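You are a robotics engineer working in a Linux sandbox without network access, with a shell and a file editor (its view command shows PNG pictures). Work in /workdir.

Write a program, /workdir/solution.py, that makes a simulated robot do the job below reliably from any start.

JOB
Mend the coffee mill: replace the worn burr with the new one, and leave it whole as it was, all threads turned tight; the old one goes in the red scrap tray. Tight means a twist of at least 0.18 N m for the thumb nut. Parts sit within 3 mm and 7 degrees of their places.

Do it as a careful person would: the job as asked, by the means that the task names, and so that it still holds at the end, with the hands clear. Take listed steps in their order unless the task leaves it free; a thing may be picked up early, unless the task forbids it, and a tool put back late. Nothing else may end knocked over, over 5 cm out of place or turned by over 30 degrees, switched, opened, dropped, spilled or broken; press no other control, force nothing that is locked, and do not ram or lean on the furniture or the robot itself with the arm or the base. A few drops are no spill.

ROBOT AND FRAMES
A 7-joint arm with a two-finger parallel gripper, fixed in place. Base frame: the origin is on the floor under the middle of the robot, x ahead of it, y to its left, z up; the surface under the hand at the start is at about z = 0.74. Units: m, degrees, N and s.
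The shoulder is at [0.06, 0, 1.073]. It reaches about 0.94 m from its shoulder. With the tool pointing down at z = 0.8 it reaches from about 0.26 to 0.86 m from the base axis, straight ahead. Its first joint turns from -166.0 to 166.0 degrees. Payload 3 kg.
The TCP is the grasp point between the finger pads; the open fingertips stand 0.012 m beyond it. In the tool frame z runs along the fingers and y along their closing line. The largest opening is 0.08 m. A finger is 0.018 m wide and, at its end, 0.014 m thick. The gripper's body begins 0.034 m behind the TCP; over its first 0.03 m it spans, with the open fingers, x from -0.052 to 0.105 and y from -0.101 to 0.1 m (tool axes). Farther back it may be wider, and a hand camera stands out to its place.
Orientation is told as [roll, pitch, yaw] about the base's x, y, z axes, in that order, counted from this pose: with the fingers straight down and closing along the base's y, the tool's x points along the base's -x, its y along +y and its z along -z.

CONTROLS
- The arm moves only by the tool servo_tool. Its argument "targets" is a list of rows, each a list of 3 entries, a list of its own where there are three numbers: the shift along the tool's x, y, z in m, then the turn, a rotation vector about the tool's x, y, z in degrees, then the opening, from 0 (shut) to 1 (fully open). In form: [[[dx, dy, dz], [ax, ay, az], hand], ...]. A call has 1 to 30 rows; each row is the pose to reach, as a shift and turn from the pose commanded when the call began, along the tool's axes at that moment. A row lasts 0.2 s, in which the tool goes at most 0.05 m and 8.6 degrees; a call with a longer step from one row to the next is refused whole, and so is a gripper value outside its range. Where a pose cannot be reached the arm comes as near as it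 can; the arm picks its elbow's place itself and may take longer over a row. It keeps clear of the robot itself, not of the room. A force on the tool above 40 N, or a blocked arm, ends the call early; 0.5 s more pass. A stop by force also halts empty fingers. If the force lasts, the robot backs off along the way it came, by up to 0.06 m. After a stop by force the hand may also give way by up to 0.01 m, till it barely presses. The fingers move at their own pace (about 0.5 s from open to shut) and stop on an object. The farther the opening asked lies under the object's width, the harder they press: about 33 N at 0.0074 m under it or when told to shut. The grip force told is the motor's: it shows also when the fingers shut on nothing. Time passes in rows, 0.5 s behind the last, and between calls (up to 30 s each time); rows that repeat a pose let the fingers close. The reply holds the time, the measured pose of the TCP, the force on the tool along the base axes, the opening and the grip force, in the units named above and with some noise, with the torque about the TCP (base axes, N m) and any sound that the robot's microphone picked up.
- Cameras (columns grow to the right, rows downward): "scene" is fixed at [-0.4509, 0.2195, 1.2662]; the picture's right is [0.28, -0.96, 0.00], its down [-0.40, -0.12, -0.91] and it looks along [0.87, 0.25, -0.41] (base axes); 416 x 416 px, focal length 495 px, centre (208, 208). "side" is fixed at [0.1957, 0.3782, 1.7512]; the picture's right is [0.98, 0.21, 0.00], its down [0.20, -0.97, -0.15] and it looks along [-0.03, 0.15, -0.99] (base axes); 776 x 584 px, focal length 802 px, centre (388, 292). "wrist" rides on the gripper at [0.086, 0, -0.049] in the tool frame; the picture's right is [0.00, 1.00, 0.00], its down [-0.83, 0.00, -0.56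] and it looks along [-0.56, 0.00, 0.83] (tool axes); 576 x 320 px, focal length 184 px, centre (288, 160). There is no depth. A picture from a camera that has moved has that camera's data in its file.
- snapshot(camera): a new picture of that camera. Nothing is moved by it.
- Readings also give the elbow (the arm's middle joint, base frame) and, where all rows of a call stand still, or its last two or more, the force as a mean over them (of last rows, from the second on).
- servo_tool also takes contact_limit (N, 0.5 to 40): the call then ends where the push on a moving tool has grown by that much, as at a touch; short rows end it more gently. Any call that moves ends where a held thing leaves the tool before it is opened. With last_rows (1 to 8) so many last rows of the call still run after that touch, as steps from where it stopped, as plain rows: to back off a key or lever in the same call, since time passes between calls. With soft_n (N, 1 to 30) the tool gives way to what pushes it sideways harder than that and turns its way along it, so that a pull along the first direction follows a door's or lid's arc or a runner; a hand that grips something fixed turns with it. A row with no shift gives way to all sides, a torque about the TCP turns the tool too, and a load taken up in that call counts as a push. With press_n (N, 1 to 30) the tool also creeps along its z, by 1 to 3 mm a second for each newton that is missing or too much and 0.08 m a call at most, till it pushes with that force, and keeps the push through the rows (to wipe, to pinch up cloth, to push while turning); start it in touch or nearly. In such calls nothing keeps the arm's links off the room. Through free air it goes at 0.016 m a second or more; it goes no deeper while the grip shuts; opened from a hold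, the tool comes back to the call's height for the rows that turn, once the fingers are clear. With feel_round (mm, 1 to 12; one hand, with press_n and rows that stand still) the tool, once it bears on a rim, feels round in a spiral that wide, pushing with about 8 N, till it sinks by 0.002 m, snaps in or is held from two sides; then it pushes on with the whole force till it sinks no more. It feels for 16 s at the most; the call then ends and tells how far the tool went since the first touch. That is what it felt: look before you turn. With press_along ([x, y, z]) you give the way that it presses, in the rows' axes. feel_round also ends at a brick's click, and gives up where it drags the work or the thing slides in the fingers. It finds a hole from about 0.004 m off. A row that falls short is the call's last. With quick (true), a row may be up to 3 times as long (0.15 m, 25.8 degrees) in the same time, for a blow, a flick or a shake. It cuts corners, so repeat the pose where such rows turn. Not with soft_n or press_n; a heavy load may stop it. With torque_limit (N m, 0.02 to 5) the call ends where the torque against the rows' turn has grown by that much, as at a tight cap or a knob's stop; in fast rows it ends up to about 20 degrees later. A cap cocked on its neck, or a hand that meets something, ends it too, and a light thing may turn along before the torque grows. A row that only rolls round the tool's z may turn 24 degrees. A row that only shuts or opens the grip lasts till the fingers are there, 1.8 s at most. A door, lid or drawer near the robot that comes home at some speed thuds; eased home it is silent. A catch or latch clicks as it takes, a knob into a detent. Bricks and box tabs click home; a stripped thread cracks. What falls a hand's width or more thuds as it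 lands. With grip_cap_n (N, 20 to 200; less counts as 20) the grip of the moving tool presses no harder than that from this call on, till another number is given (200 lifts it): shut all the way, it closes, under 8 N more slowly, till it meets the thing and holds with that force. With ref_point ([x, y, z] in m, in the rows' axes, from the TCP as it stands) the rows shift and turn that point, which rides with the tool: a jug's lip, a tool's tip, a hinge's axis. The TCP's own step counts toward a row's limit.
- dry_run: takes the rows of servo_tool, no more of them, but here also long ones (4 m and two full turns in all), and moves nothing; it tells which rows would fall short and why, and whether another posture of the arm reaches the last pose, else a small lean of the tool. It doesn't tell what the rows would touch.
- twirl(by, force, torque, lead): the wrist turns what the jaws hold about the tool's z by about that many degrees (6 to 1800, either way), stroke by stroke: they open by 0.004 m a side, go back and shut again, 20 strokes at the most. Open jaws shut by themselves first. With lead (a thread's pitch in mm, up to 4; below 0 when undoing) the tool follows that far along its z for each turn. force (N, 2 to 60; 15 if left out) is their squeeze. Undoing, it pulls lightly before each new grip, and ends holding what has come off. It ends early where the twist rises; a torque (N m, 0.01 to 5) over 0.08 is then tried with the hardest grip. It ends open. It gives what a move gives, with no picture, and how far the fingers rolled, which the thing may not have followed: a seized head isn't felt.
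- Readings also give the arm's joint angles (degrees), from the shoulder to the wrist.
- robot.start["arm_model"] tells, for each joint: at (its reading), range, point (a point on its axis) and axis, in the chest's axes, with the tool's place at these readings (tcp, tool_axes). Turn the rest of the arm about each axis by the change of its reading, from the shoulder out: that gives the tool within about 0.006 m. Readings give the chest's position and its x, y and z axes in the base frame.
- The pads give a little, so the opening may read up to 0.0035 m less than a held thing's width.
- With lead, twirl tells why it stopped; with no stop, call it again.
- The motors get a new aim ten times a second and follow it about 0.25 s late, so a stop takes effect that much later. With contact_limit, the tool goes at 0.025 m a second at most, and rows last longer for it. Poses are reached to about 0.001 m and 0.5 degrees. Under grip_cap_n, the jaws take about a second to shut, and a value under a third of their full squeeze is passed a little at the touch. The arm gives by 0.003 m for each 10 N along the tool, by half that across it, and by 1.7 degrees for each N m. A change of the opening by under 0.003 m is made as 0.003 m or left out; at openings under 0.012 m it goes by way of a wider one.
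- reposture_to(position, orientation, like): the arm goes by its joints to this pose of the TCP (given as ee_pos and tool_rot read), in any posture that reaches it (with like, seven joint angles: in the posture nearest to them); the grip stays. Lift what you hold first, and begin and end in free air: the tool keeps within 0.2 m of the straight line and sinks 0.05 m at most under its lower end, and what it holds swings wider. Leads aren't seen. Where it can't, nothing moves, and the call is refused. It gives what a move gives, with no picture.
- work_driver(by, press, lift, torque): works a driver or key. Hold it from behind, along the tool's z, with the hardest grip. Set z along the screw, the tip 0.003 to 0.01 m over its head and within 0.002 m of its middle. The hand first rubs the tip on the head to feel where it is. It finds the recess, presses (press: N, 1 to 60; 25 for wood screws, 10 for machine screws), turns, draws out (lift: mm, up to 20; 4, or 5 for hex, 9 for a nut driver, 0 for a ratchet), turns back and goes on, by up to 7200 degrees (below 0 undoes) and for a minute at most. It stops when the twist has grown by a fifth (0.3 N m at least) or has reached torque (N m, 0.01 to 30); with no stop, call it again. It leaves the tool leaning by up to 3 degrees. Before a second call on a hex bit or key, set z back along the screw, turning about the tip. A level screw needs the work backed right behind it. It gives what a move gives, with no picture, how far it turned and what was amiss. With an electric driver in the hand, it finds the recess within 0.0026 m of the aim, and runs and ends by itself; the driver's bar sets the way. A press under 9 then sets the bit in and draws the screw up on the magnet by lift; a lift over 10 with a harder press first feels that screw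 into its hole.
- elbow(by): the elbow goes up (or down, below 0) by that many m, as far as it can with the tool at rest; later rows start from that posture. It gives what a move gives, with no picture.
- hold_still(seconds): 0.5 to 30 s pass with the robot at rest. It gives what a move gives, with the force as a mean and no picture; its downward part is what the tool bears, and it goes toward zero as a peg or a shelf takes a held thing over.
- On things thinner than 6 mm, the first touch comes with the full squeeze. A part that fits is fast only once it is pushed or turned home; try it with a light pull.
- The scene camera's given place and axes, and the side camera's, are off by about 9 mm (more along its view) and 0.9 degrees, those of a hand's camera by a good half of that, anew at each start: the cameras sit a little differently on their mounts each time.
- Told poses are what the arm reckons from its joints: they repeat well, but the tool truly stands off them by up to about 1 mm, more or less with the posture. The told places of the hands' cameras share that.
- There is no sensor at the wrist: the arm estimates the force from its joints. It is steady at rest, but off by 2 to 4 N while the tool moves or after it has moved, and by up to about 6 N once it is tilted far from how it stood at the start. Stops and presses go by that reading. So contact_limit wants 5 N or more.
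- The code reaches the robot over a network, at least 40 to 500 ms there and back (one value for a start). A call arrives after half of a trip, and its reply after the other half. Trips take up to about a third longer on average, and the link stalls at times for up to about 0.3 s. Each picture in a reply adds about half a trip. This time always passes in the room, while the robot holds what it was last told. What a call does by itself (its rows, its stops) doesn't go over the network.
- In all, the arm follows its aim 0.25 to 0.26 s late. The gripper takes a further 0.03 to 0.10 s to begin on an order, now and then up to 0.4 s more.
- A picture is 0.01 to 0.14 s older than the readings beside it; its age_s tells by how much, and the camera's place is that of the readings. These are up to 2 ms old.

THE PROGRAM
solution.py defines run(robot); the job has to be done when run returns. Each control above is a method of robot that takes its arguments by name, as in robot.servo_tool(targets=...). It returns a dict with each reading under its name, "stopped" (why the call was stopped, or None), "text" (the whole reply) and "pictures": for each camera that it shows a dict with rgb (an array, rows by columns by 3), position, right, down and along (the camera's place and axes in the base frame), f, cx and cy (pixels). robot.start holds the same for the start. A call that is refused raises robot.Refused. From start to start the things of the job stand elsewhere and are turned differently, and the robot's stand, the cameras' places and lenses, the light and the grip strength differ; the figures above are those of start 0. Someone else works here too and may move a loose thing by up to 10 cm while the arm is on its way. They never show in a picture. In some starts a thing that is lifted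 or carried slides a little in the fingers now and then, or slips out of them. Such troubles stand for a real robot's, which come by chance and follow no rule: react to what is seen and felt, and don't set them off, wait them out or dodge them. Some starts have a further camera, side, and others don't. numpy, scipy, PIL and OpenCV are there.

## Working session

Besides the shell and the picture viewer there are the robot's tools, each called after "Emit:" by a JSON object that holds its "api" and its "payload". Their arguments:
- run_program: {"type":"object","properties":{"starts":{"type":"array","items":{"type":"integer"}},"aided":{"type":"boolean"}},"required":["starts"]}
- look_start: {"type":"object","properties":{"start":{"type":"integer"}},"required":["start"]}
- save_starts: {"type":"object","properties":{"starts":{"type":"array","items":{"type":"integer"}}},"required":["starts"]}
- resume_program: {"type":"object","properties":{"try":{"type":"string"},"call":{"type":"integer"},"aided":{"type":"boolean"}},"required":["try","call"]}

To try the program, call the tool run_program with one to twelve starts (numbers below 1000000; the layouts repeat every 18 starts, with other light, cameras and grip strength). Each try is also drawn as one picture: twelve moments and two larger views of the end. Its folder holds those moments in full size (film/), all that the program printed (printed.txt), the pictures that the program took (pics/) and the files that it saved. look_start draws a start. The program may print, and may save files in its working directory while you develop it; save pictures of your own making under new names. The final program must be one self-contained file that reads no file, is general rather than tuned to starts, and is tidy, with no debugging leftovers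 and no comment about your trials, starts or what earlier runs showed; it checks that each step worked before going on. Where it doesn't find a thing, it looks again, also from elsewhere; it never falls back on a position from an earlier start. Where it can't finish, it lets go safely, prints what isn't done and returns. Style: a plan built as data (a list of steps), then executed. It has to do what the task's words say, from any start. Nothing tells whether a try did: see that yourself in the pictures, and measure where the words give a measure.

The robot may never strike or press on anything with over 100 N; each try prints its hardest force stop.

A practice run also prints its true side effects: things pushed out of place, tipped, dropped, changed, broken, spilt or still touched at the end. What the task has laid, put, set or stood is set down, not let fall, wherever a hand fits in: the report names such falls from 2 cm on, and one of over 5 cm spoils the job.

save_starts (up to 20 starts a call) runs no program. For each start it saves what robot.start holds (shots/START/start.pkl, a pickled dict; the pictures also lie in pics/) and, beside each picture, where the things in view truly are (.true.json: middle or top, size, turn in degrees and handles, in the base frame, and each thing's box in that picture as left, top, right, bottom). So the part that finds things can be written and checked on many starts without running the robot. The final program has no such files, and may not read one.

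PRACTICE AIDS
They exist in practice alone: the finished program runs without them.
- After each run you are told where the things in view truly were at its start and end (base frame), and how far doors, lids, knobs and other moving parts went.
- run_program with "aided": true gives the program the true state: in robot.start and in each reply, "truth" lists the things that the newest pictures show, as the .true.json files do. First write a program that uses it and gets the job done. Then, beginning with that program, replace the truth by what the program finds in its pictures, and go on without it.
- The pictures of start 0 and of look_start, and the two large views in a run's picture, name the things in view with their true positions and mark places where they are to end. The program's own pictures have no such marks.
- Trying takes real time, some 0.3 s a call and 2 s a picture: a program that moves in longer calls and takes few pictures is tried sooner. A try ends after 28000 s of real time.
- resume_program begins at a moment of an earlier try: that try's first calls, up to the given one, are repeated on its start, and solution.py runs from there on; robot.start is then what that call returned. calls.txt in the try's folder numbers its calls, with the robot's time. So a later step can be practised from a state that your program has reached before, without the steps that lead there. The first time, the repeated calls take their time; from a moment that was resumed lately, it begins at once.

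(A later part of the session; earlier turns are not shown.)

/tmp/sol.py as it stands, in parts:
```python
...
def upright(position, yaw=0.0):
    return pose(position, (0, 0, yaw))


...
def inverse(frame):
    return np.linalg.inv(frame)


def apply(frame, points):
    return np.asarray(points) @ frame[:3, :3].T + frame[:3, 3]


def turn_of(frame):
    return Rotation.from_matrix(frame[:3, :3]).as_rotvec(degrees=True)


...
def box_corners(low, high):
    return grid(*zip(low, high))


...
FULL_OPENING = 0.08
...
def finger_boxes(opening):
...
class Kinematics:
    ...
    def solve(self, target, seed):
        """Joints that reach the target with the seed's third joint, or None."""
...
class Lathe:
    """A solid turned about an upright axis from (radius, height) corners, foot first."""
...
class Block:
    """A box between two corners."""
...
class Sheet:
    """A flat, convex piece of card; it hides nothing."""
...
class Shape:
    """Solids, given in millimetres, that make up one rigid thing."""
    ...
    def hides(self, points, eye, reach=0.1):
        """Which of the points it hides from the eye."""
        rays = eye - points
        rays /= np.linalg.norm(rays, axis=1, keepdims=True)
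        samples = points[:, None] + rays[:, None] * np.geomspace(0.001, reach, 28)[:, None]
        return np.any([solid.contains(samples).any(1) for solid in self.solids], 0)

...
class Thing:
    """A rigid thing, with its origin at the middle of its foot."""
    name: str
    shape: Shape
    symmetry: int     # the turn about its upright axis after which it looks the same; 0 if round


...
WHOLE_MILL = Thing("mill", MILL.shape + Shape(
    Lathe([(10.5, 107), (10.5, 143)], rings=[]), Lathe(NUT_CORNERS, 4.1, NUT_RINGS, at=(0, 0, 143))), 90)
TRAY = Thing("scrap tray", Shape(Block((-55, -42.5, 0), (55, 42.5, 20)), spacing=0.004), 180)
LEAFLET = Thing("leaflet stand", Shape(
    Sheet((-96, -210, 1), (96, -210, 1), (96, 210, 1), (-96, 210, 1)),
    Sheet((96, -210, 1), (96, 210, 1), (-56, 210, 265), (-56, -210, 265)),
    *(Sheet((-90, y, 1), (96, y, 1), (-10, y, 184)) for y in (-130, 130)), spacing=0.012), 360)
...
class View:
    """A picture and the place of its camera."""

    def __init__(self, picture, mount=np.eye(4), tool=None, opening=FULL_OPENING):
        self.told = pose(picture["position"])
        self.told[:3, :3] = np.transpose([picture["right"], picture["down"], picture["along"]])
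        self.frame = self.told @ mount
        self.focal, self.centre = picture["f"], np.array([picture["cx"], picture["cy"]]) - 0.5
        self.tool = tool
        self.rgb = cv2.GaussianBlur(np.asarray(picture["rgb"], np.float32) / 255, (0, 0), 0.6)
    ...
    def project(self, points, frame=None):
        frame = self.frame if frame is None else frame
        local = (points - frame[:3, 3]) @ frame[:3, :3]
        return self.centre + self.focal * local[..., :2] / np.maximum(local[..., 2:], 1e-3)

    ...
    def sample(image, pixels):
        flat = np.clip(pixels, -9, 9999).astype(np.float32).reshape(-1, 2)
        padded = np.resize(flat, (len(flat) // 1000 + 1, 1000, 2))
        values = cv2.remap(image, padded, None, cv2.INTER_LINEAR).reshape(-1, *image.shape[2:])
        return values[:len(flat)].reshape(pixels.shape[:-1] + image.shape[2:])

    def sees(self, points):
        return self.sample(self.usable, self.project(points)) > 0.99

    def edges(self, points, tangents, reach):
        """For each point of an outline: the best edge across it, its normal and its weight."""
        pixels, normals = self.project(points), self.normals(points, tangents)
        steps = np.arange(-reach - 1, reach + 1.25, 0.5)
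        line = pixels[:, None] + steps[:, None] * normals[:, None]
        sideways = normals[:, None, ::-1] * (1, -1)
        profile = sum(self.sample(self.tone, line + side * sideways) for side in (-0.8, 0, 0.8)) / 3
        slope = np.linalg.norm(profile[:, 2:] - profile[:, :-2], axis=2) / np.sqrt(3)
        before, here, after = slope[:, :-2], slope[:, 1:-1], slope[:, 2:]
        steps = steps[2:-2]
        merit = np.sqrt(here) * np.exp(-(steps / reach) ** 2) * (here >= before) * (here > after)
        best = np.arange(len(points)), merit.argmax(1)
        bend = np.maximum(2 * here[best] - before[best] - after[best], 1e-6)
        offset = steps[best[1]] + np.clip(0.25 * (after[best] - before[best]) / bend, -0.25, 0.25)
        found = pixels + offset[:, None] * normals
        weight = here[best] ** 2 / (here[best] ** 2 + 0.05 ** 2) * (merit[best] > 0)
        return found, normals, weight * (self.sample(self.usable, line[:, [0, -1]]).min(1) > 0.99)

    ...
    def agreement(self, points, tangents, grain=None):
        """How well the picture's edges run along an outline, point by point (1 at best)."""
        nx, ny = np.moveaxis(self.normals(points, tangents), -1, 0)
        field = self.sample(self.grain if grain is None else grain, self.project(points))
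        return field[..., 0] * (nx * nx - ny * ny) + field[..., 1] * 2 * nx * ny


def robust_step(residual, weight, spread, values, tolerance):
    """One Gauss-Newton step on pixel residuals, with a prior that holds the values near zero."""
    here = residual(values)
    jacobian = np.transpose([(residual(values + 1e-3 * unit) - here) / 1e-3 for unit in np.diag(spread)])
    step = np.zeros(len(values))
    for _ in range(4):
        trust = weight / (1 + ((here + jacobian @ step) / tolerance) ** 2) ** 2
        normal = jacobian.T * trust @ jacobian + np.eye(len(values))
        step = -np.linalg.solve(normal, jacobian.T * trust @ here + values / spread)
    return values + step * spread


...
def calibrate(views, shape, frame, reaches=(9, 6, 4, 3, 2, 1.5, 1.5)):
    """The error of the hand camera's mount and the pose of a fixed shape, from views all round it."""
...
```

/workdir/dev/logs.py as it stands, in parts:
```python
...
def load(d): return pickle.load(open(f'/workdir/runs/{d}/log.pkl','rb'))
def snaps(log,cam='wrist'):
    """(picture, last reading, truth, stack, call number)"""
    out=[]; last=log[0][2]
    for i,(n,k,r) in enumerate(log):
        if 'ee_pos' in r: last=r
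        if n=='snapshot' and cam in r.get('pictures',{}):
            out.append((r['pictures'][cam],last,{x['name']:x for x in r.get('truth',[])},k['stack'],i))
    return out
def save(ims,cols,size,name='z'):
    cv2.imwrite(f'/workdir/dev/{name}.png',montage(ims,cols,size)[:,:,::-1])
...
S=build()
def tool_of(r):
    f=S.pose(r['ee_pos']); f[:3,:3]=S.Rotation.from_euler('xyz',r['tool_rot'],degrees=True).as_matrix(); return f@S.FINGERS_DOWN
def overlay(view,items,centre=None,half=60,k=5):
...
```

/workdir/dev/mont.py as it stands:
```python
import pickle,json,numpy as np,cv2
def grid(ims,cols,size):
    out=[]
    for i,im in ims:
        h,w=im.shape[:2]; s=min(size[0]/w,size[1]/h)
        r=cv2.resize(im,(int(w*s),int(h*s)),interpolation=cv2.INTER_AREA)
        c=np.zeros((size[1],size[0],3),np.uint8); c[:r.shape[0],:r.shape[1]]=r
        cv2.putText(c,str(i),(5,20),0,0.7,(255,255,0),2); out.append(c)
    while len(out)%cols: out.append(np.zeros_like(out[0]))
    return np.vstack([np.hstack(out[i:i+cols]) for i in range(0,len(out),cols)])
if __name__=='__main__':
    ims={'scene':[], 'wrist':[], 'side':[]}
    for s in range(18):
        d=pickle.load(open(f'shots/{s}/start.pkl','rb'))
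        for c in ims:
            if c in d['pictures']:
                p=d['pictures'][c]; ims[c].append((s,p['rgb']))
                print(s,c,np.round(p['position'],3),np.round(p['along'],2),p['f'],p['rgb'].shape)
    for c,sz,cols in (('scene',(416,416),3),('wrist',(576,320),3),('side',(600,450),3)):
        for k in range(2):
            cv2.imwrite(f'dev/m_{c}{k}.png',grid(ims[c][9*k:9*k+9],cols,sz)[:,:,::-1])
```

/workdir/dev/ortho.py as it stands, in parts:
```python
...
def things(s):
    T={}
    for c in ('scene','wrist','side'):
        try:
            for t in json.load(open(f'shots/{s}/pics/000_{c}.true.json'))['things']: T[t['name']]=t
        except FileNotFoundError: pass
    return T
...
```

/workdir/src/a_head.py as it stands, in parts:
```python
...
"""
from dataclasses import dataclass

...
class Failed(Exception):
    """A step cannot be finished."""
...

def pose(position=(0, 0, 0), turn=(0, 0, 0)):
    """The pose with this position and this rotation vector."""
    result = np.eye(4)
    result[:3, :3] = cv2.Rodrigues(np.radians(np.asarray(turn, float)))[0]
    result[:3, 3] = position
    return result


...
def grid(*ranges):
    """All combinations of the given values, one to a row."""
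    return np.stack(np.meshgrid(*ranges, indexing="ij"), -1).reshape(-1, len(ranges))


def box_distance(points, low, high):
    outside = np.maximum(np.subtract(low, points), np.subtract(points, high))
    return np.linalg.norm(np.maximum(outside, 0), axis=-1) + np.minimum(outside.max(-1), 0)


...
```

View /workdir/dev/z.png

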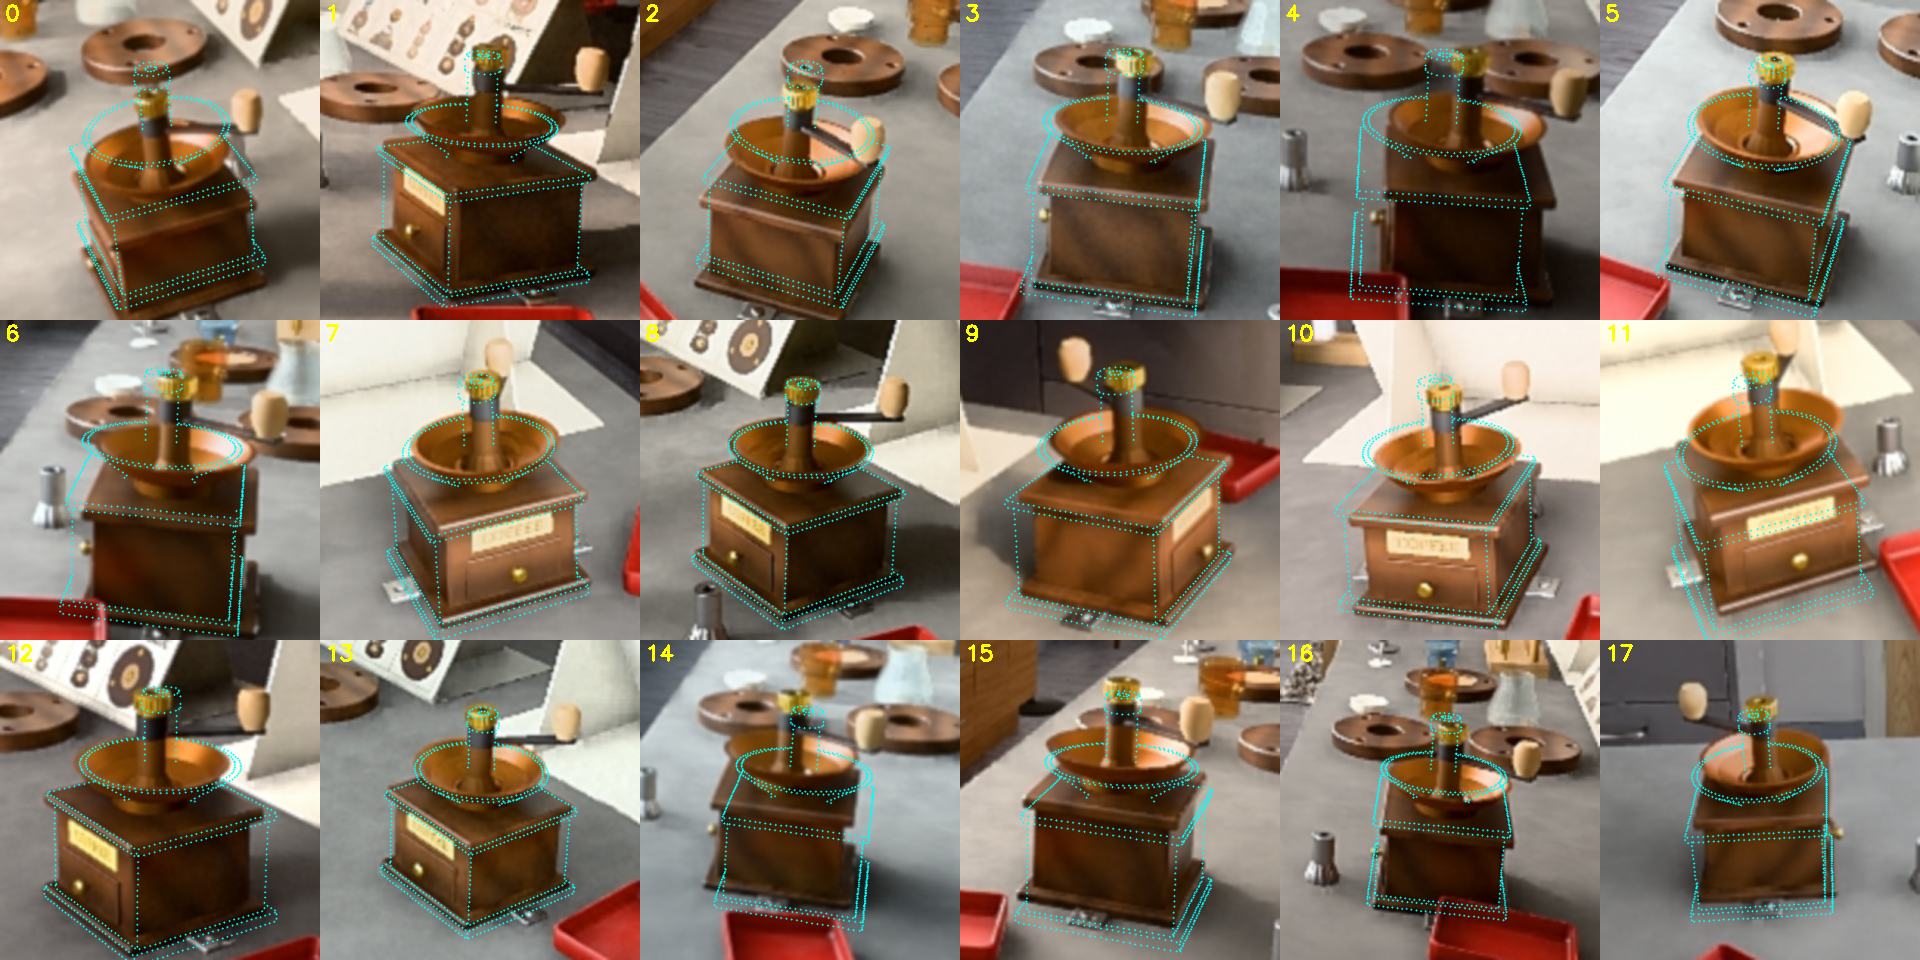

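```bash
cd /workdir; cat > dev/t6.py <<'E'
from logs import *
from ortho import things
import collections
R=collections.defaultdict(list)
def hue(v,c,r):
    P=np.array(c)+S.box_corners([-r]*3,[r]*3)
    if not v.sees(P).all(): return None
    t=np.log(v.sample(v.rgb,v.project(P))+.04); t=np.median(t,0)
    return t[0]-t[1],t[1]-t[2],t.mean()
cal={}
for s in (0,1,2,3,4,5,6,8,9,10,11,12):
    sn=snaps(load(f'009_start{s}')); T={}
    for x in sn: T.update(x[2])
    V=[S.View(p,tool=tool_of(r)) for p,r,*_ in sn]
    fr=S.upright((*T['thumb nut']['centre'][:2],.74),T['worn burr']['yaw']+90)
    mount,f2=S.calibrate(V[1:],S.WHOLE_MILL.shape,fr,reaches=(12,9,6,4,3,2,1.5,1.5)); V[0].frame=V[0].told@mount
    cal[s]=mount,f2,T
    print(s,np.round(mount[:3,3]*1e3,2),np.round(S.turn_of(mount),2),np.round((f2-fr)[:3,3]*1e3,2),np.round(S.turn_of(f2@S.inverse(fr))[2],2))
    for v in V:
        for n,c,r in (('mill',S.apply(f2,(0,0,.07)),.03),('nut',S.apply(f2,(0,0,.151)),.005),('knob',S.apply(f2@S.upright((0,0,0),-30),(.07,0,.146)),.004),('tray',T['scrap']['top'],.012),('new',T['new burr']['centre'],.005),('leaf',T['fermenting jar leaflet']['centre'],.05),('table',S.apply(f2,(0,.2,0)),.03)):
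            h=hue(v,c,r)
            if h: R[n].append(h)
pickle.dump(cal,open('dev/cal.pkl','wb'))
for s in range(18):
    d=pickle.load(open(f'shots/{s}/start.pkl','rb')); T=things(s); c=np.array([*T['worn burr']['centre'][:2],.74])
    for cam in ('scene','side'):
        h=hue(S.View(d['pictures'][cam]),c+(0,0,.06),.025)
        if h: R['mill '+cam].append(h)
for n,a in R.items(): print(n,len(a),*[np.round(np.percentile(np.array(a)[:,i],[2,15,50,85,98]),2) for i in range(3)])
E
python3 dev/t6.py
```

```text
0 [-0.28  1.94  5.14] [ 0.4  -0.41 -0.14] [-0.73  0.1   0.  ] -0.37
1 [-2.62  3.93  7.05] [-0.01 -0.41 -0.21] [1.29 0.33 0.  ] -0.38
2 [-2.26  0.22 -1.72] [ 0.63 -1.79 -0.83] [ 0.75 -0.21  0.  ] -0.01
3 [4.61 0.45 7.9 ] [ 0.42 -0.04  0.05] [ 0.42 -0.44  0.  ] -0.13
4 [ 0.2  -4.01 -4.36] [ 0.22 -0.39  0.09] [-1.51  0.53  0.  ] -0.23
5 [ 0.02 -2.11 -1.52] [ 0.13 -0.07 -0.26] [0.62 0.22 0.  ] -0.09
6 [-2.47 -3.88 -1.86] [-0.01 -0.19 -0.17] [ 1.63 -1.33  0.  ] 0.33
8 [-3.72  0.65  0.38] [-0.14  0.15 -0.13] [1.52 0.43 0.  ] 0.44
9 [ 0.01  5.77 -5.44] [-0.25  0.27 -0.04] [ 0.36 -0.6   0.  ] -0.05
10 [ 4.05 -2.82 -2.93] [ 0.66 -0.06 -0.09] [-0.72  0.49  0.  ] 0.49
11 [ 0.06 -1.91  7.81] [0.37 0.56 0.14] [1.19 0.39 0.  ] 0.03
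12 [-3.75 -0.79 -0.2 ] [-0.12  0.    0.11] [-0.55 -0.87  0.  ] -0.04
mill 84 [0.36 0.48 0.57 0.64 0.71] [0.55 0.95 1.28 1.51 1.63] [-2.14 -1.81 -1.55 -1.03 -0.72]
nut 84 [0.06 0.18 0.26 0.3  0.35] [0.13 0.59 1.35 1.78 1.91] [-1.97 -1.56 -1.03 -0.32 -0.08]
knob 80 [0.12 0.17 0.21 0.24 0.29] [0.17 0.24 0.3  0.35 0.41] [-0.58 -0.43 -0.3  -0.2  -0.12]
tray 58 [0.41 0.53 0.94 1.44 1.5 ] [0.02 0.02 0.1  0.45 0.98] [-1.66 -1.41 -0.84 -0.42 -0.27]
new 68 [0.   0.02 0.08 0.14 0.24] [-0.03  0.01  0.06  0.21  1.08] [-1.4  -1.2  -0.93 -0.71 -0.27]
leaf 12 [0.   0.   0.03 0.07 0.11] [0.01 0.03 0.06 0.11 0.14] [-0.42 -0.19 -0.06  0.02  0.03]
table 50 [0.01 0.02 0.04 0.08 0.08] [-0.    0.02  0.06  0.08  0.1 ] [-0.85 -0.57 -0.42 -0.3  -0.18]
mill scene 18 [0.3  0.46 0.51 0.6  0.67] [0.41 0.65 0.83 1.1  1.28] [-2.14 -1.88 -1.62 -1.25 -0.82]
mill side 18 [0.2  0.49 0.57 0.64 0.67] [0.47 1.16 1.35 1.62 1.71] [-2.01 -1.89 -1.57 -1.19 -0.5 ]
```

```bash
cd /workdir; cat > dev/t7.py <<'E'
from logs import *
cal=pickle.load(open('dev/cal.pkl','rb'))
s=2
sn=snaps(load(f'009_start{s}')); mount,f2,T=cal[s]
V=[S.View(p,mount,tool=tool_of(r)) for p,r,*_ in sn]
lf=T['fermenting jar leaflet']; lf=S.upright((*lf['centre'][:2],.74),lf['yaw']-90)
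t=T['scrap']; tf=S.upright((*t['top'][:2],.74),t['yaw'])
ims=[(s,overlay(V[i],[(S.LEAFLET.shape,lf),(S.TRAY.shape,tf),(S.WHOLE_MILL.shape,f2)],k=2)) for i in (0,1,2,4,5,6)]
print([p['age_s'] for p,*_ in sn],sn[0][0]['f'],sn[0][0]['cx'],sn[0][0]['cy'])
save(ims,2,(1000,556))
E
python3 dev/t7.py
```

```text
[0.033, 0.031, 0.019, 0.042, 0.04, 0.045, 0.027] 184.0 288.0 160.0
```

View /workdir/dev/z.png

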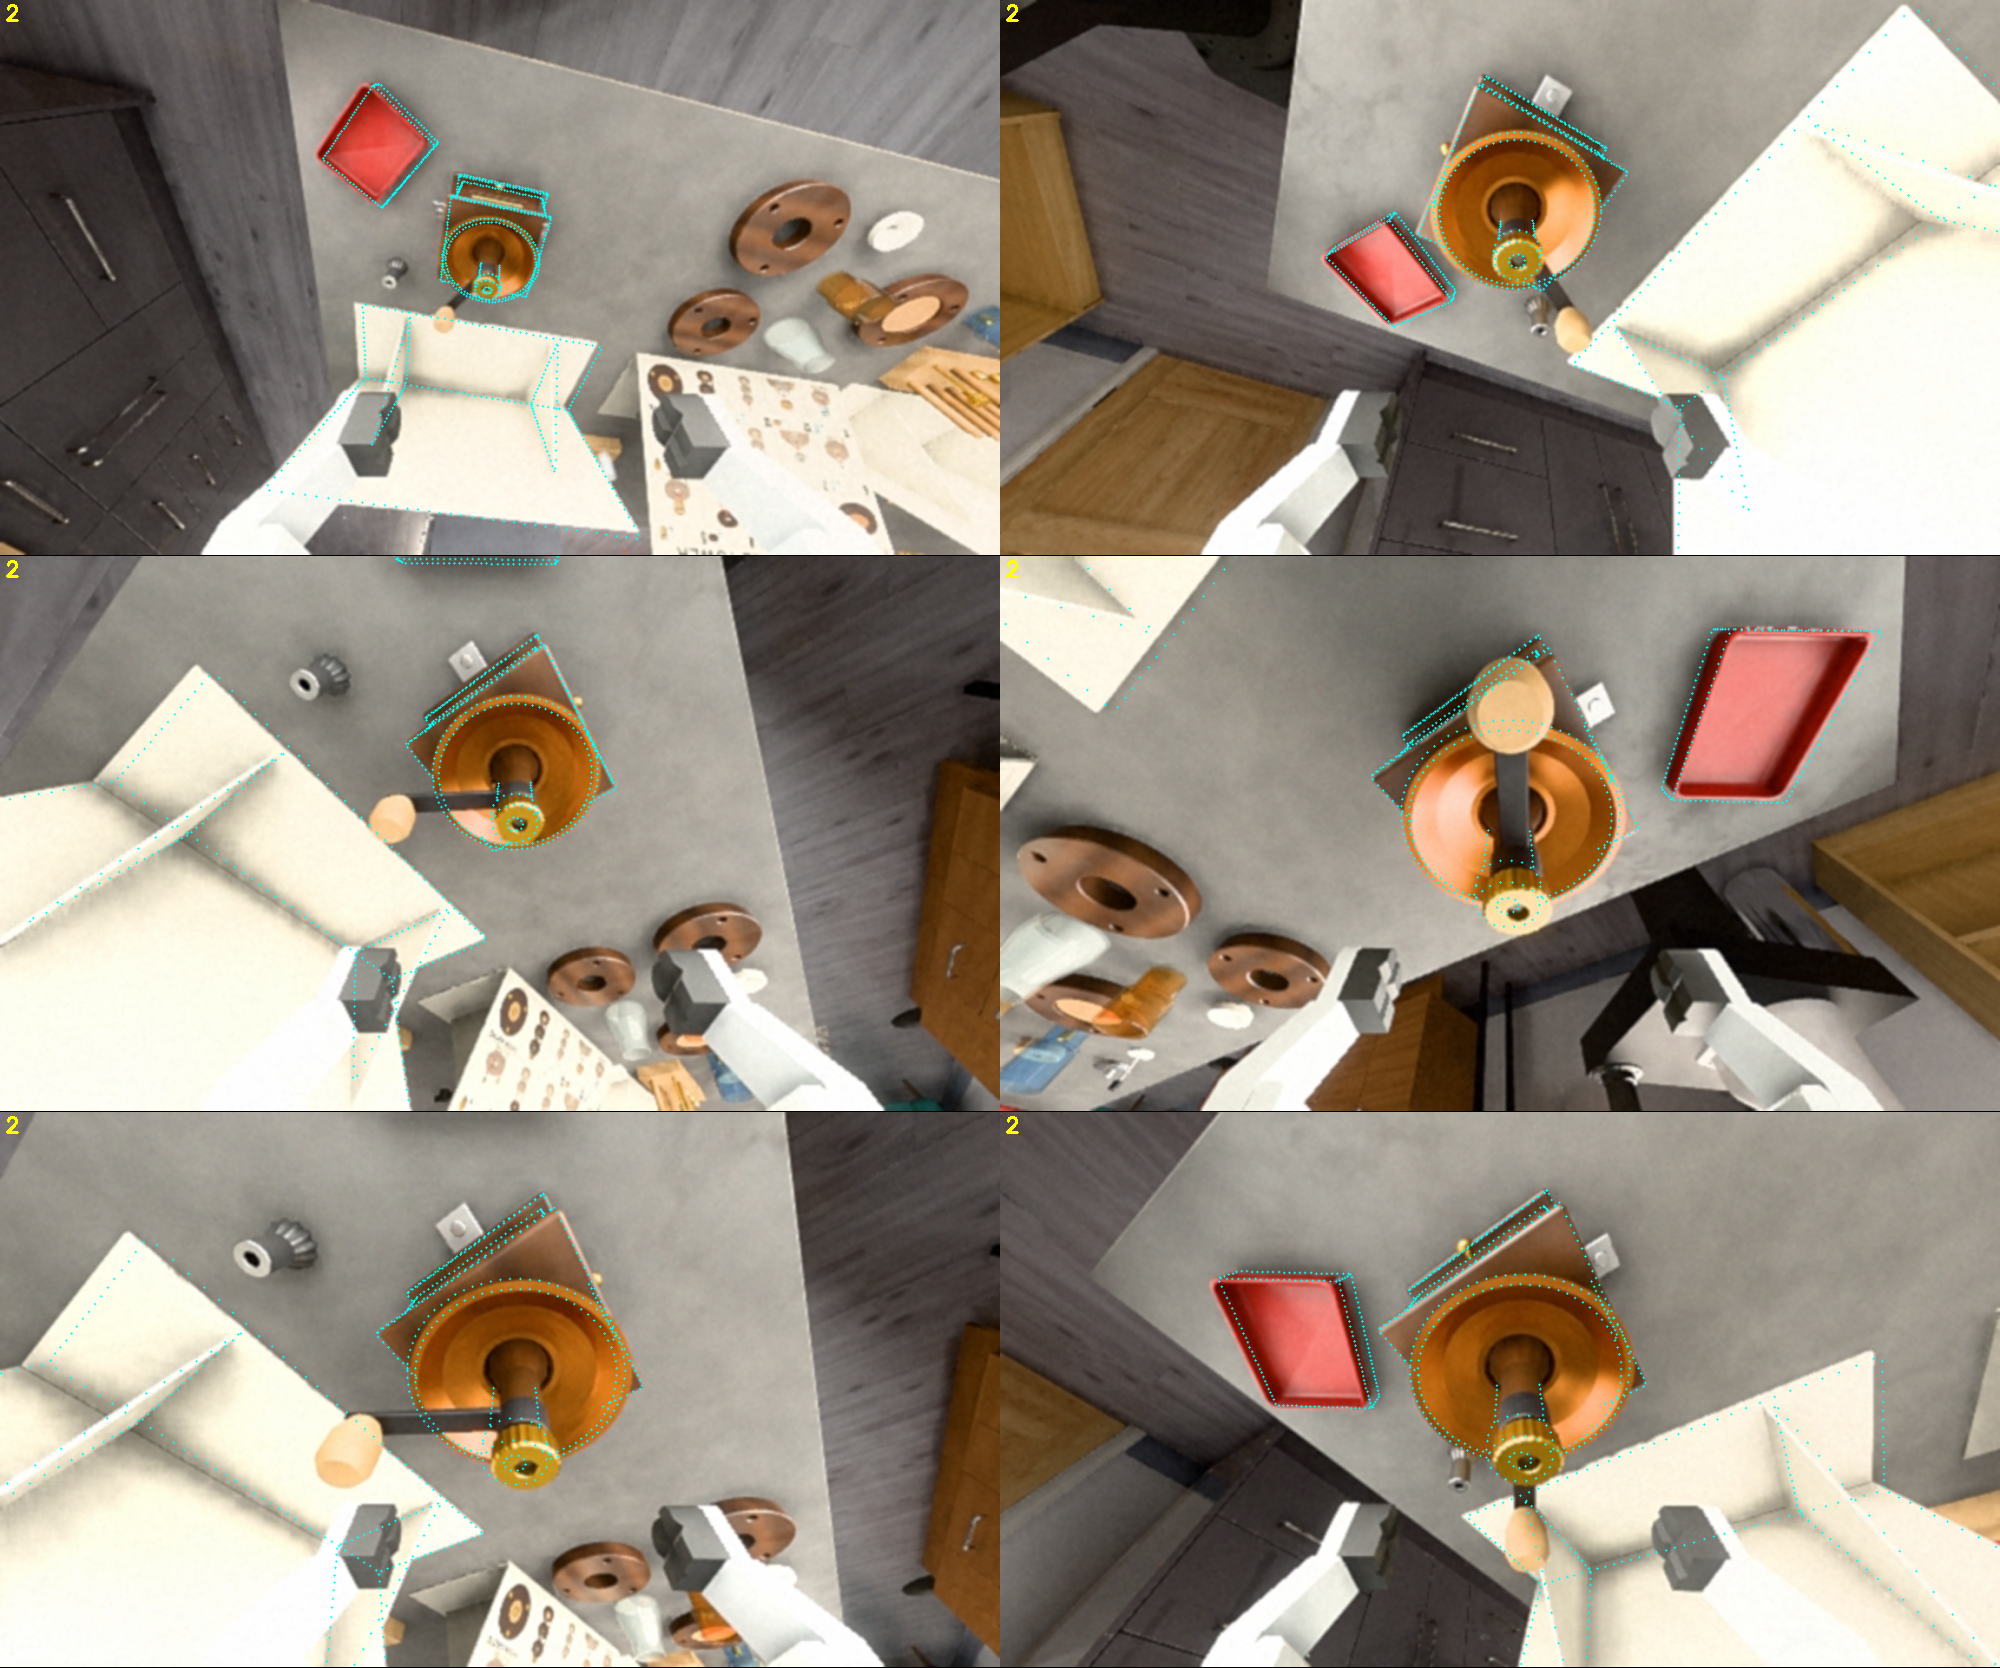

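```bash
cd /workdir; cat > src/c_things.py <<'E'


# ------------------------------------------------------------------------------ things

# Hues as ranges of (log red - log green, log green - log blue).
BROWN = (0.33, 0.45), (0.75, 1.9)
BRASS = (0.05, 0.45), (0.38, 2.4)
BEECH = (0.12, 0.16), (0.34, 0.55)
RED = (0.35, -0.15), (2.2, 0.45)
GREY = (-0.08, -0.1), (0.18, 0.22)


@dataclass(eq=False)
class Thing:
    """A rigid thing, with its origin at the middle of its foot."""
    name: str
    shape: Shape
    symmetry: int     # the turn about its upright axis after which it looks the same; 0 if round
    hue: tuple
    patch: Block      # the piece of it that has this hue


@dataclass(eq=False)
class Part(Thing):
    seat: float       # height of its foot above the table in the whole mill
    grip: float       # height above its foot at which it is held
    width: float      # what the fingers read there


SPINDLE_TOP = 0.155
THREAD_PITCH = 0.00125
NUT_CORNERS = [(8, 0), (8, 4), (12.7, 4.1), (12.7, 14), (11.75, 15)]
NUT_RINGS = [(12.7, 4.1), (11.75, 15)]

MILL = Thing("mill", Shape(
    Block((-58, -58, 0), (58, 58, 7)), Block((-52, -52, 7), (52, 52, 74)), Block((-56, -56, 74), (56, 56, 79)),
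    Lathe([(24, 79), (24, 86), (54, 107)], rings=[(54, 107), (50, 107.5)]),
    Lathe([(4, 107), (4, 155)], rings=[]), spacing=0.004), 90, BROWN, Block((-30, -30, 25), (30, 30, 85)))
WHOLE_MILL = replace(MILL, shape=MILL.shape + Shape(
    Lathe([(10.5, 107), (10.5, 143)], rings=[]), Lathe(NUT_CORNERS, 4.1, NUT_RINGS, at=(0, 0, 143))))
TRAY = Thing("scrap tray", Shape(Block((-55, -42.5, 0), (55, 42.5, 20)), spacing=0.004),
             180, RED, Block((-42, -30, 6), (42, 30, 16)))
LEAFLET = Thing("leaflet stand", Shape(
    Sheet((-96, -210, 1), (96, -210, 1), (96, 210, 1), (-96, 210, 1)),
    Sheet((96, -210, 1), (96, 210, 1), (-56, 210, 265), (-56, -210, 265)),
    *(Sheet((-90, y, 1), (96, y, 1), (-10, y, 184)) for y in (-130, 130)), spacing=0.012),
    360, GREY, Block((-60, -170, 0), (60, 170, 2)))

NUT = Part("thumb nut", Shape(Lathe(NUT_CORNERS, 4.1, NUT_RINGS)), 0, BRASS, Block((-7, -7, 5), (7, 7, 11)),
           seat=0.143, grip=0.0145, width=0.0245)
CRANK = Part("crank", Shape(
    Lathe([(11, 0), (11, 16)], 4.4), Block((9, -6, 0), (76, 6, 4)),
    Lathe([(8, 4), (11, 16), (11, 22), (8, 31)], rings=[(8, 31)], at=(70, 0, 0))),
    360, BEECH, Block((66, -4, 12), (74, 4, 26)), seat=0.127, grip=0.0145, width=0.0215)
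NEW_BURR = Part("new burr", Shape(
    Lathe([(16.2, 0), (10.5, 20), (10, 20.5), (10, 45)], 4.4, [(16.2, 0), (10, 20.5), (10, 45)])),
    0, GREY, Block((-5, -5, 14), (5, 5, 38)), seat=0.082, grip=0.043, width=0.0196)
WORN_BURR = replace(NEW_BURR, name="worn burr", hue=BROWN)
E
sed -i 's/from dataclasses import dataclass/from dataclasses import dataclass, replace/' src/a_head.py
cat > src/d_vision.py <<'E'


# ------------------------------------------------------------------------------ seeing

class View:
    """A picture and the place of its camera."""

    def __init__(self, picture, mount=np.eye(4), tool=None, opening=FULL_OPENING):
        self.told = pose(picture["position"])
        self.told[:3, :3] = np.transpose([picture["right"], picture["down"], picture["along"]])
        self.frame = self.told @ mount
        self.focal, self.centre = picture["f"], np.array([picture["cx"], picture["cy"]]) - 0.5
        self.rgb = cv2.GaussianBlur(np.asarray(picture["rgb"], np.float32) / 255, (0, 0), 0.6)
        self.hue = -np.diff(np.log(self.rgb + 0.04), axis=2)
        self.tone = np.log(self.rgb + 0.12)
        self.tone += 0.8 * (self.tone - self.tone.mean(2, keepdims=True))
        self.usable = np.ones(self.rgb.shape[:2], np.float32)
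        if tool is not None:
            for box in finger_boxes(opening):
                corners = self.project(apply(tool, box_corners(*box)))
                cv2.fillConvexPoly(self.usable, cv2.convexHull(corners.round().astype(np.int32)), 0)
        dx, dy = (cv2.Scharr(self.tone, -1, *order, scale=1 / 32) for order in ((1, 0), (0, 1)))
        self.energy = (dx * dx + dy * dy).mean(2)
        doubled = np.dstack([(dx * dx - dy * dy).mean(2), 2 * (dx * dy).mean(2)])
        self.grain = doubled * (self.usable / (self.energy + 0.03 ** 2))[..., None]

    @property
    def eye(self):
        return self.frame[:3, 3]

    def project(self, points, frame=None):
        frame = self.frame if frame is None else frame
        local = (points - frame[:3, 3]) @ frame[:3, :3]
        return self.centre + self.focal * local[..., :2] / np.maximum(local[..., 2:], 1e-3)

    def normals(self, points, tangents):
        along = self.project(points + 1e-4 * tangents) - self.project(points)
        along /= np.linalg.norm(along, axis=-1, keepdims=True) + 1e-12
        return along[..., ::-1] * (1, -1)

    def pixel_size(self, point):
        return np.linalg.norm(point - self.eye) / self.focal

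    @staticmethod
    def sample(image, pixels):
        flat = np.clip(pixels, -9, 9999).astype(np.float32).reshape(-1, 2)
        padded = np.resize(flat, (len(flat) // 1000 + 1, 1000, 2))
        values = cv2.remap(image, padded, None, cv2.INTER_LINEAR).reshape(-1, *image.shape[2:])
        return values[:len(flat)].reshape(pixels.shape[:-1] + image.shape[2:])

    def sees(self, points, hidden_by=()):
        """Which points lie in the picture, clear of the fingers and of these (shape, pose) pairs."""
        seen = self.sample(self.usable, self.project(points)) > 0.99
        for shape, frame in hidden_by:
            back = inverse(frame)
            seen[seen] = ~shape.hides(apply(back, points[seen]), apply(back, self.eye), 0.3)
        return seen

    def outline(self, shape, frame, spacing=None):
        """The edges of a shape at this pose, as points and tangents in the base frame."""
        points, tangents = shape.outline(apply(inverse(frame), self.eye), spacing)
        return apply(frame, points), tangents @ frame[:3, :3].T

    def edges(self, points, tangents, reach):
        """For each point of an outline: the best edge across it, its normal and its weight."""
        pixels, normals = self.project(points), self.normals(points, tangents)
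        steps = np.arange(-reach - 1, reach + 1.25, 0.5)
        line = pixels[:, None] + steps[:, None] * normals[:, None]
        sideways = normals[:, None, ::-1] * (1, -1)
        profile = sum(self.sample(self.tone, line + side * sideways) for side in (-0.8, 0, 0.8)) / 3
        slope = np.linalg.norm(profile[:, 2:] - profile[:, :-2], axis=2) / np.sqrt(3)
        before, here, after = slope[:, :-2], slope[:, 1:-1], slope[:, 2:]
        steps = steps[2:-2]
        merit = np.sqrt(here) * np.exp(-(steps / reach) ** 2) * (here >= before) * (here > after)
        best = np.arange(len(points)), merit.argmax(1)
        bend = np.maximum(2 * here[best] - before[best] - after[best], 1e-6)
        offset = steps[best[1]] + np.clip(0.25 * (after[best] - before[best]) / bend, -0.25, 0.25)
        found = pixels + offset[:, None] * normals
        weight = here[best] ** 2 / (here[best] ** 2 + 0.05 ** 2) * (merit[best] > 0)
        return found, normals, weight * (self.sample(self.usable, line[:, [0, -1]]).min(1) > 0.99)

    def agreement(self, points, normals, grain):
        """How well the picture's edges run along an outline, point by point (1 at best)."""
        (nx, ny), field = normals.T, self.sample(grain, self.project(points))
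        return field[..., 0] * (nx * nx - ny * ny) + field[..., 1] * 2 * nx * ny

    def tint(self, thing, frame, shifts=np.zeros((1, 3))):
        """How much of the thing's hue shows where it would lie, for each shift of the pose (1 at best)."""
        pixels = self.project(apply(frame, box_corners(thing.patch.low, thing.patch.high)) + shifts[:, None])
        miss = np.maximum(box_distance(self.sample(self.hue, pixels), *thing.hue), 0)
        return np.mean(np.exp(-(miss / 0.1) ** 2) * self.sample(self.usable, pixels), 1)

    def likeness(self, thing, frame, hidden_by=()):
        """How much the picture looks like the thing at this pose (1 at best)."""
        points, tangents = self.outline(thing.shape, frame)
        seen = self.sees(points, hidden_by)
        agreement = self.agreement(points[seen], self.normals(points[seen], tangents[seen]), self.grain)
        return agreement.sum() / max(seen.sum(), 0.6 * len(seen), 1) * min(1, 0.3 + self.tint(thing, frame)[0])


def search(views, thing, spots, turns, blur=1.0, count=1):
    """The poses, of all these spots and turns, at which the views look most like the thing."""
    scores = np.zeros((len(turns), len(spots)))
    tiles = np.unique(np.round((spots - spots.mean(0)) / (0.06 * blur)), axis=0, return_inverse=True)[1].ravel()
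    for view in views:
        grain = cv2.GaussianBlur(view.grain, (0, 0), blur)
        for score, turn in zip(scores, turns):
            tint = view.tint(thing, turn, spots)
            for tile in np.unique(tiles[tint > 0.3]):
                here = (tiles == tile) & (tint > 0.3)
                middle = spots[here].mean(0)
                spacing = 3 * blur * view.pixel_size(middle)
                points, tangents = view.outline(thing.shape, pose(middle) @ turn, spacing)
                moved = points + (spots[here] - middle)[:, None]
                agreement = view.agreement(moved, view.normals(points, tangents), grain).mean(1)
                score[here] += agreement * np.minimum(1, 0.3 + tint[here])
    best = []
    while len(best) < count and scores.max() > 0:
        turn, spot = np.unravel_index(scores.argmax(), scores.shape)
        best.append(pose(spots[spot]) @ turns[turn])
        scores[:, np.linalg.norm(spots - spots[spot], axis=1) < 0.012 * blur] = 0
    return best


def robust_step(residual, weight, spread, values, tolerance):
    """One Gauss-Newton step on pixel residuals, with a prior that holds the values near zero."""
    here = residual(values)
    jacobian = np.transpose([(residual(values + 1e-3 * unit) - here) / 1e-3 for unit in np.diag(spread)])
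    step = np.zeros(len(values))
    for _ in range(4):
        trust = weight / (1 + ((here + jacobian @ step) / tolerance) ** 2) ** 2
        normal = jacobian.T * trust @ jacobian + np.eye(len(values))
        step = -np.linalg.solve(normal, jacobian.T * trust @ here + values / spread)
    return values + step * spread


def fit(views, shape, frame, spread, mount_spread=None, reaches=(3, 2, 2, 1.5), hidden_by=()):
    """Refines a shape's pose, which may shift and turn in its own axes by about its spread.

    With a mount_spread the place of the camera is refined as well, alike in all the views.
    """
    spread = np.maximum(np.r_[spread, mount_spread or ()], 1e-6)
    values, cameras = np.zeros(len(spread)), [view.frame for view in views]

    def poses(trial):
        change = pose(trial[6:9], trial[9:]) if mount_spread else np.eye(4)
        return frame @ pose(trial[:3], trial[3:6]), [camera @ change for camera in cameras]

    def residual(trial):
        moved, placed = poses(trial)
        return np.concatenate([np.sum((view.project(apply(moved, points), camera) - found) * normals, 1)
                               for view, camera, (points, found, normals, _) in zip(views, placed, matches)])

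    for reach in reaches:
        now, matches = poses(values)[0], []
        for view in views:
            points, tangents = view.outline(shape, now)
            seen = view.sees(points, hidden_by)
            matches.append((apply(inverse(now), points[seen]), *view.edges(points[seen], tangents[seen], reach)))
        values = robust_step(residual, np.concatenate([match[-1] for match in matches]), spread, values, reach / 2)
        for view, camera in zip(views, poses(values)[1]):
            view.frame = camera
    return poses(values)[0]


def calibrate(views, mill):
    """Corrects the hand camera's place in views from all round the whole mill; gives the mill's pose."""
    spots = mill[:3, 3] + grid(*[np.arange(-0.026, 0.027, 0.002)] * 2, np.arange(-0.016, 0.017, 0.002))
    turn = pose(turn=turn_of(mill))
    seen = [(view, frame[:3, 3] - mill[:3, 3]) for view in views for frame in search([view], WHOLE_MILL, spots, [turn])]
    if len(seen) < 3:
        raise Failed("the mill does not show from all sides")
    effects = np.vstack([np.c_[np.eye(3)[:, :2], -view.frame[:3, :3]] for view, _ in seen])
    shifts, weight = np.concatenate([shift for _, shift in seen]), np.ones(3 * len(seen))
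    for _ in range(5):
        values = np.linalg.lstsq(effects * weight[:, None], shifts * weight, rcond=None)[0]
        weight = 1 / (1 + ((effects @ values - shifts) / 0.004) ** 2)
    for view in views:
        view.frame = view.frame @ pose(values[2:])
    return fit(views, WHOLE_MILL.shape, pose((*values[:2], 0)) @ mill, (0.005, 0.005, 0, 0, 0, 5),
               mount_spread=[0.005] * 3 + [0.5] * 3, reaches=(3, 2, 2, 1.5, 1.5, 1.5))
E
python3 - <<'E'
import re
s=open('/workdir/dev/logs.py').read()
open('/workdir/dev/logs.py','w').write(s)
E
cat > dev/t8.py <<'E'
from logs import *
from ortho import things
import time
def spots(c,r,step,z=.74):
    g=S.grid(np.arange(-r,r+step/2,step),np.arange(-r,r+step/2,step),[0]); return g[np.linalg.norm(g,axis=1)<=r]+(c[0],c[1],z)
turns=[S.upright((0,0,0),y) for y in range(0,90,15)]
for s in range(18):
    d=pickle.load(open(f'shots/{s}/start.pkl','rb')); T=things(s); c=np.array([*T['worn burr']['centre'][:2],.74])
    out=[]
    for cam in ('scene','side','wrist'):
        v=S.View(d['pictures'][cam]); t=time.time()
        c4=S.search([v],S.WHOLE_MILL,spots((.06,0),.92,.006),turns,blur=2,count=5)
        c4=[S.fit([v],S.WHOLE_MILL.shape,f,(.02,.02,.01,0,0,10),reaches=(4,3,2,1.5)) for f in c4]
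        sc=sorted([(round(v.likeness(S.WHOLE_MILL,f),2),round(float(np.linalg.norm((f[:3,3]-c)[:2])),3)) for f in c4],reverse=True)
        out.append(f'{cam} {[(float(a),b) for a,b in sc[:1]]} false {max([float(a) for a,b in sc if b>.12],default=0)} {time.time()-t:.1f}s')
    print(s,*out)
E
python3 dev/t8.py
```

```text
0 scene [(0.61, 0.002)] false 0.24 4.0s side [(0.65, 0.007)] false 0.2 3.7s wrist [(0.09, 0.547)] false 0.09 2.6s
1 scene [(0.56, 0.01)] false 0.31 5.6s side [(0.64, 0.004)] false 0.24 5.2s wrist [(0.63, 0.009)] false 0.35 6.7s
2 scene [(0.5, 0.032)] false 0.29 9.1s side [(0.65, 0.011)] false 0 2.9s wrist [(0.6, 0.011)] false 0.29 3.4s
3 scene [(0.64, 0.014)] false 0.32 8.9s side [(0.64, 0.002)] false 0.25 2.2s wrist [(0.59, 0.016)] false 0 3.6s
4 scene [(0.51, 0.03)] false 0.37 7.9s side [(0.7, 0.007)] false 0 3.4s wrist [(0.64, 0.015)] false 0.27 5.1s
5 scene [(0.6, 0.012)] false 0.22 7.3s side [(0.73, 0.01)] false 0 2.7s wrist [(0.51, 0.019)] false 0.46 4.1s
6 scene [(0.52, 0.012)] false 0.33 10.1s side [(0.7, 0.006)] false 0 2.8s wrist [(0.52, 0.011)] false 0.33 4.2s
7 scene [(0.59, 0.013)] false 0 3.0s side [(0.57, 0.014)] false 0.24 2.9s wrist [(0.68, 0.007)] false 0 3.0s
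8 scene [(0.61, 0.019)] false 0.16 4.6s side [(0.66, 0.014)] false 0.18 3.8s wrist [(0.65, 0.01)] false 0.23 5.2s
9 scene [(0.63, 0.029)] false 0 6.0s side [(0.69, 0.003)] false 0.23 3.8s wrist [(0.68, 0.006)] false 0.33 4.5s
10 scene [(0.63, 0.012)] false 0 3.2s side [(0.65, 0.012)] false 0 2.6s wrist [(0.15, 0.106)] false 0.13 2.4s
11 scene [(0.7, 0.031)] false 0.21 2.8s side [(0.58, 0.007)] false 0 3.0s wrist [(0.63, 0.004)] false 0 3.1s
12 scene [(0.54, 0.005)] false 0 4.0s side [(0.63, 0.006)] false 0.21 3.4s wrist [(0.66, 0.009)] false 0 3.2s
13 scene [(0.64, 0.017)] false 0.14 3.9s side [(0.72, 0.001)] false 0 3.3s wrist [(0.69, 0.008)] false 0.3 4.7s
14 scene [(0.61, 0.025)] false 0.3 6.2s side [(0.73, 0.012)] false 0 1.8s wrist [(0.6, 0.015)] false 0.29 3.1s
15 scene [(0.6, 0.036)] false 0.28 10.0s side [(0.8, 0.003)] false 0 3.1s wrist [(0.58, 0.016)] false 0.28 5.7s
16 scene [(0.54, 0.017)] false 0.3 6.5s side [(0.8, 0.007)] false 0 2.1s wrist [(0.63, 0.015)] false 0.23 3.4s
17 scene [(0.67, 0.034)] false 0 4.4s side [(0.67, 0.014)] false 0 2.1s wrist [(0.65, 0.004)] false 0.31 3.1s
```

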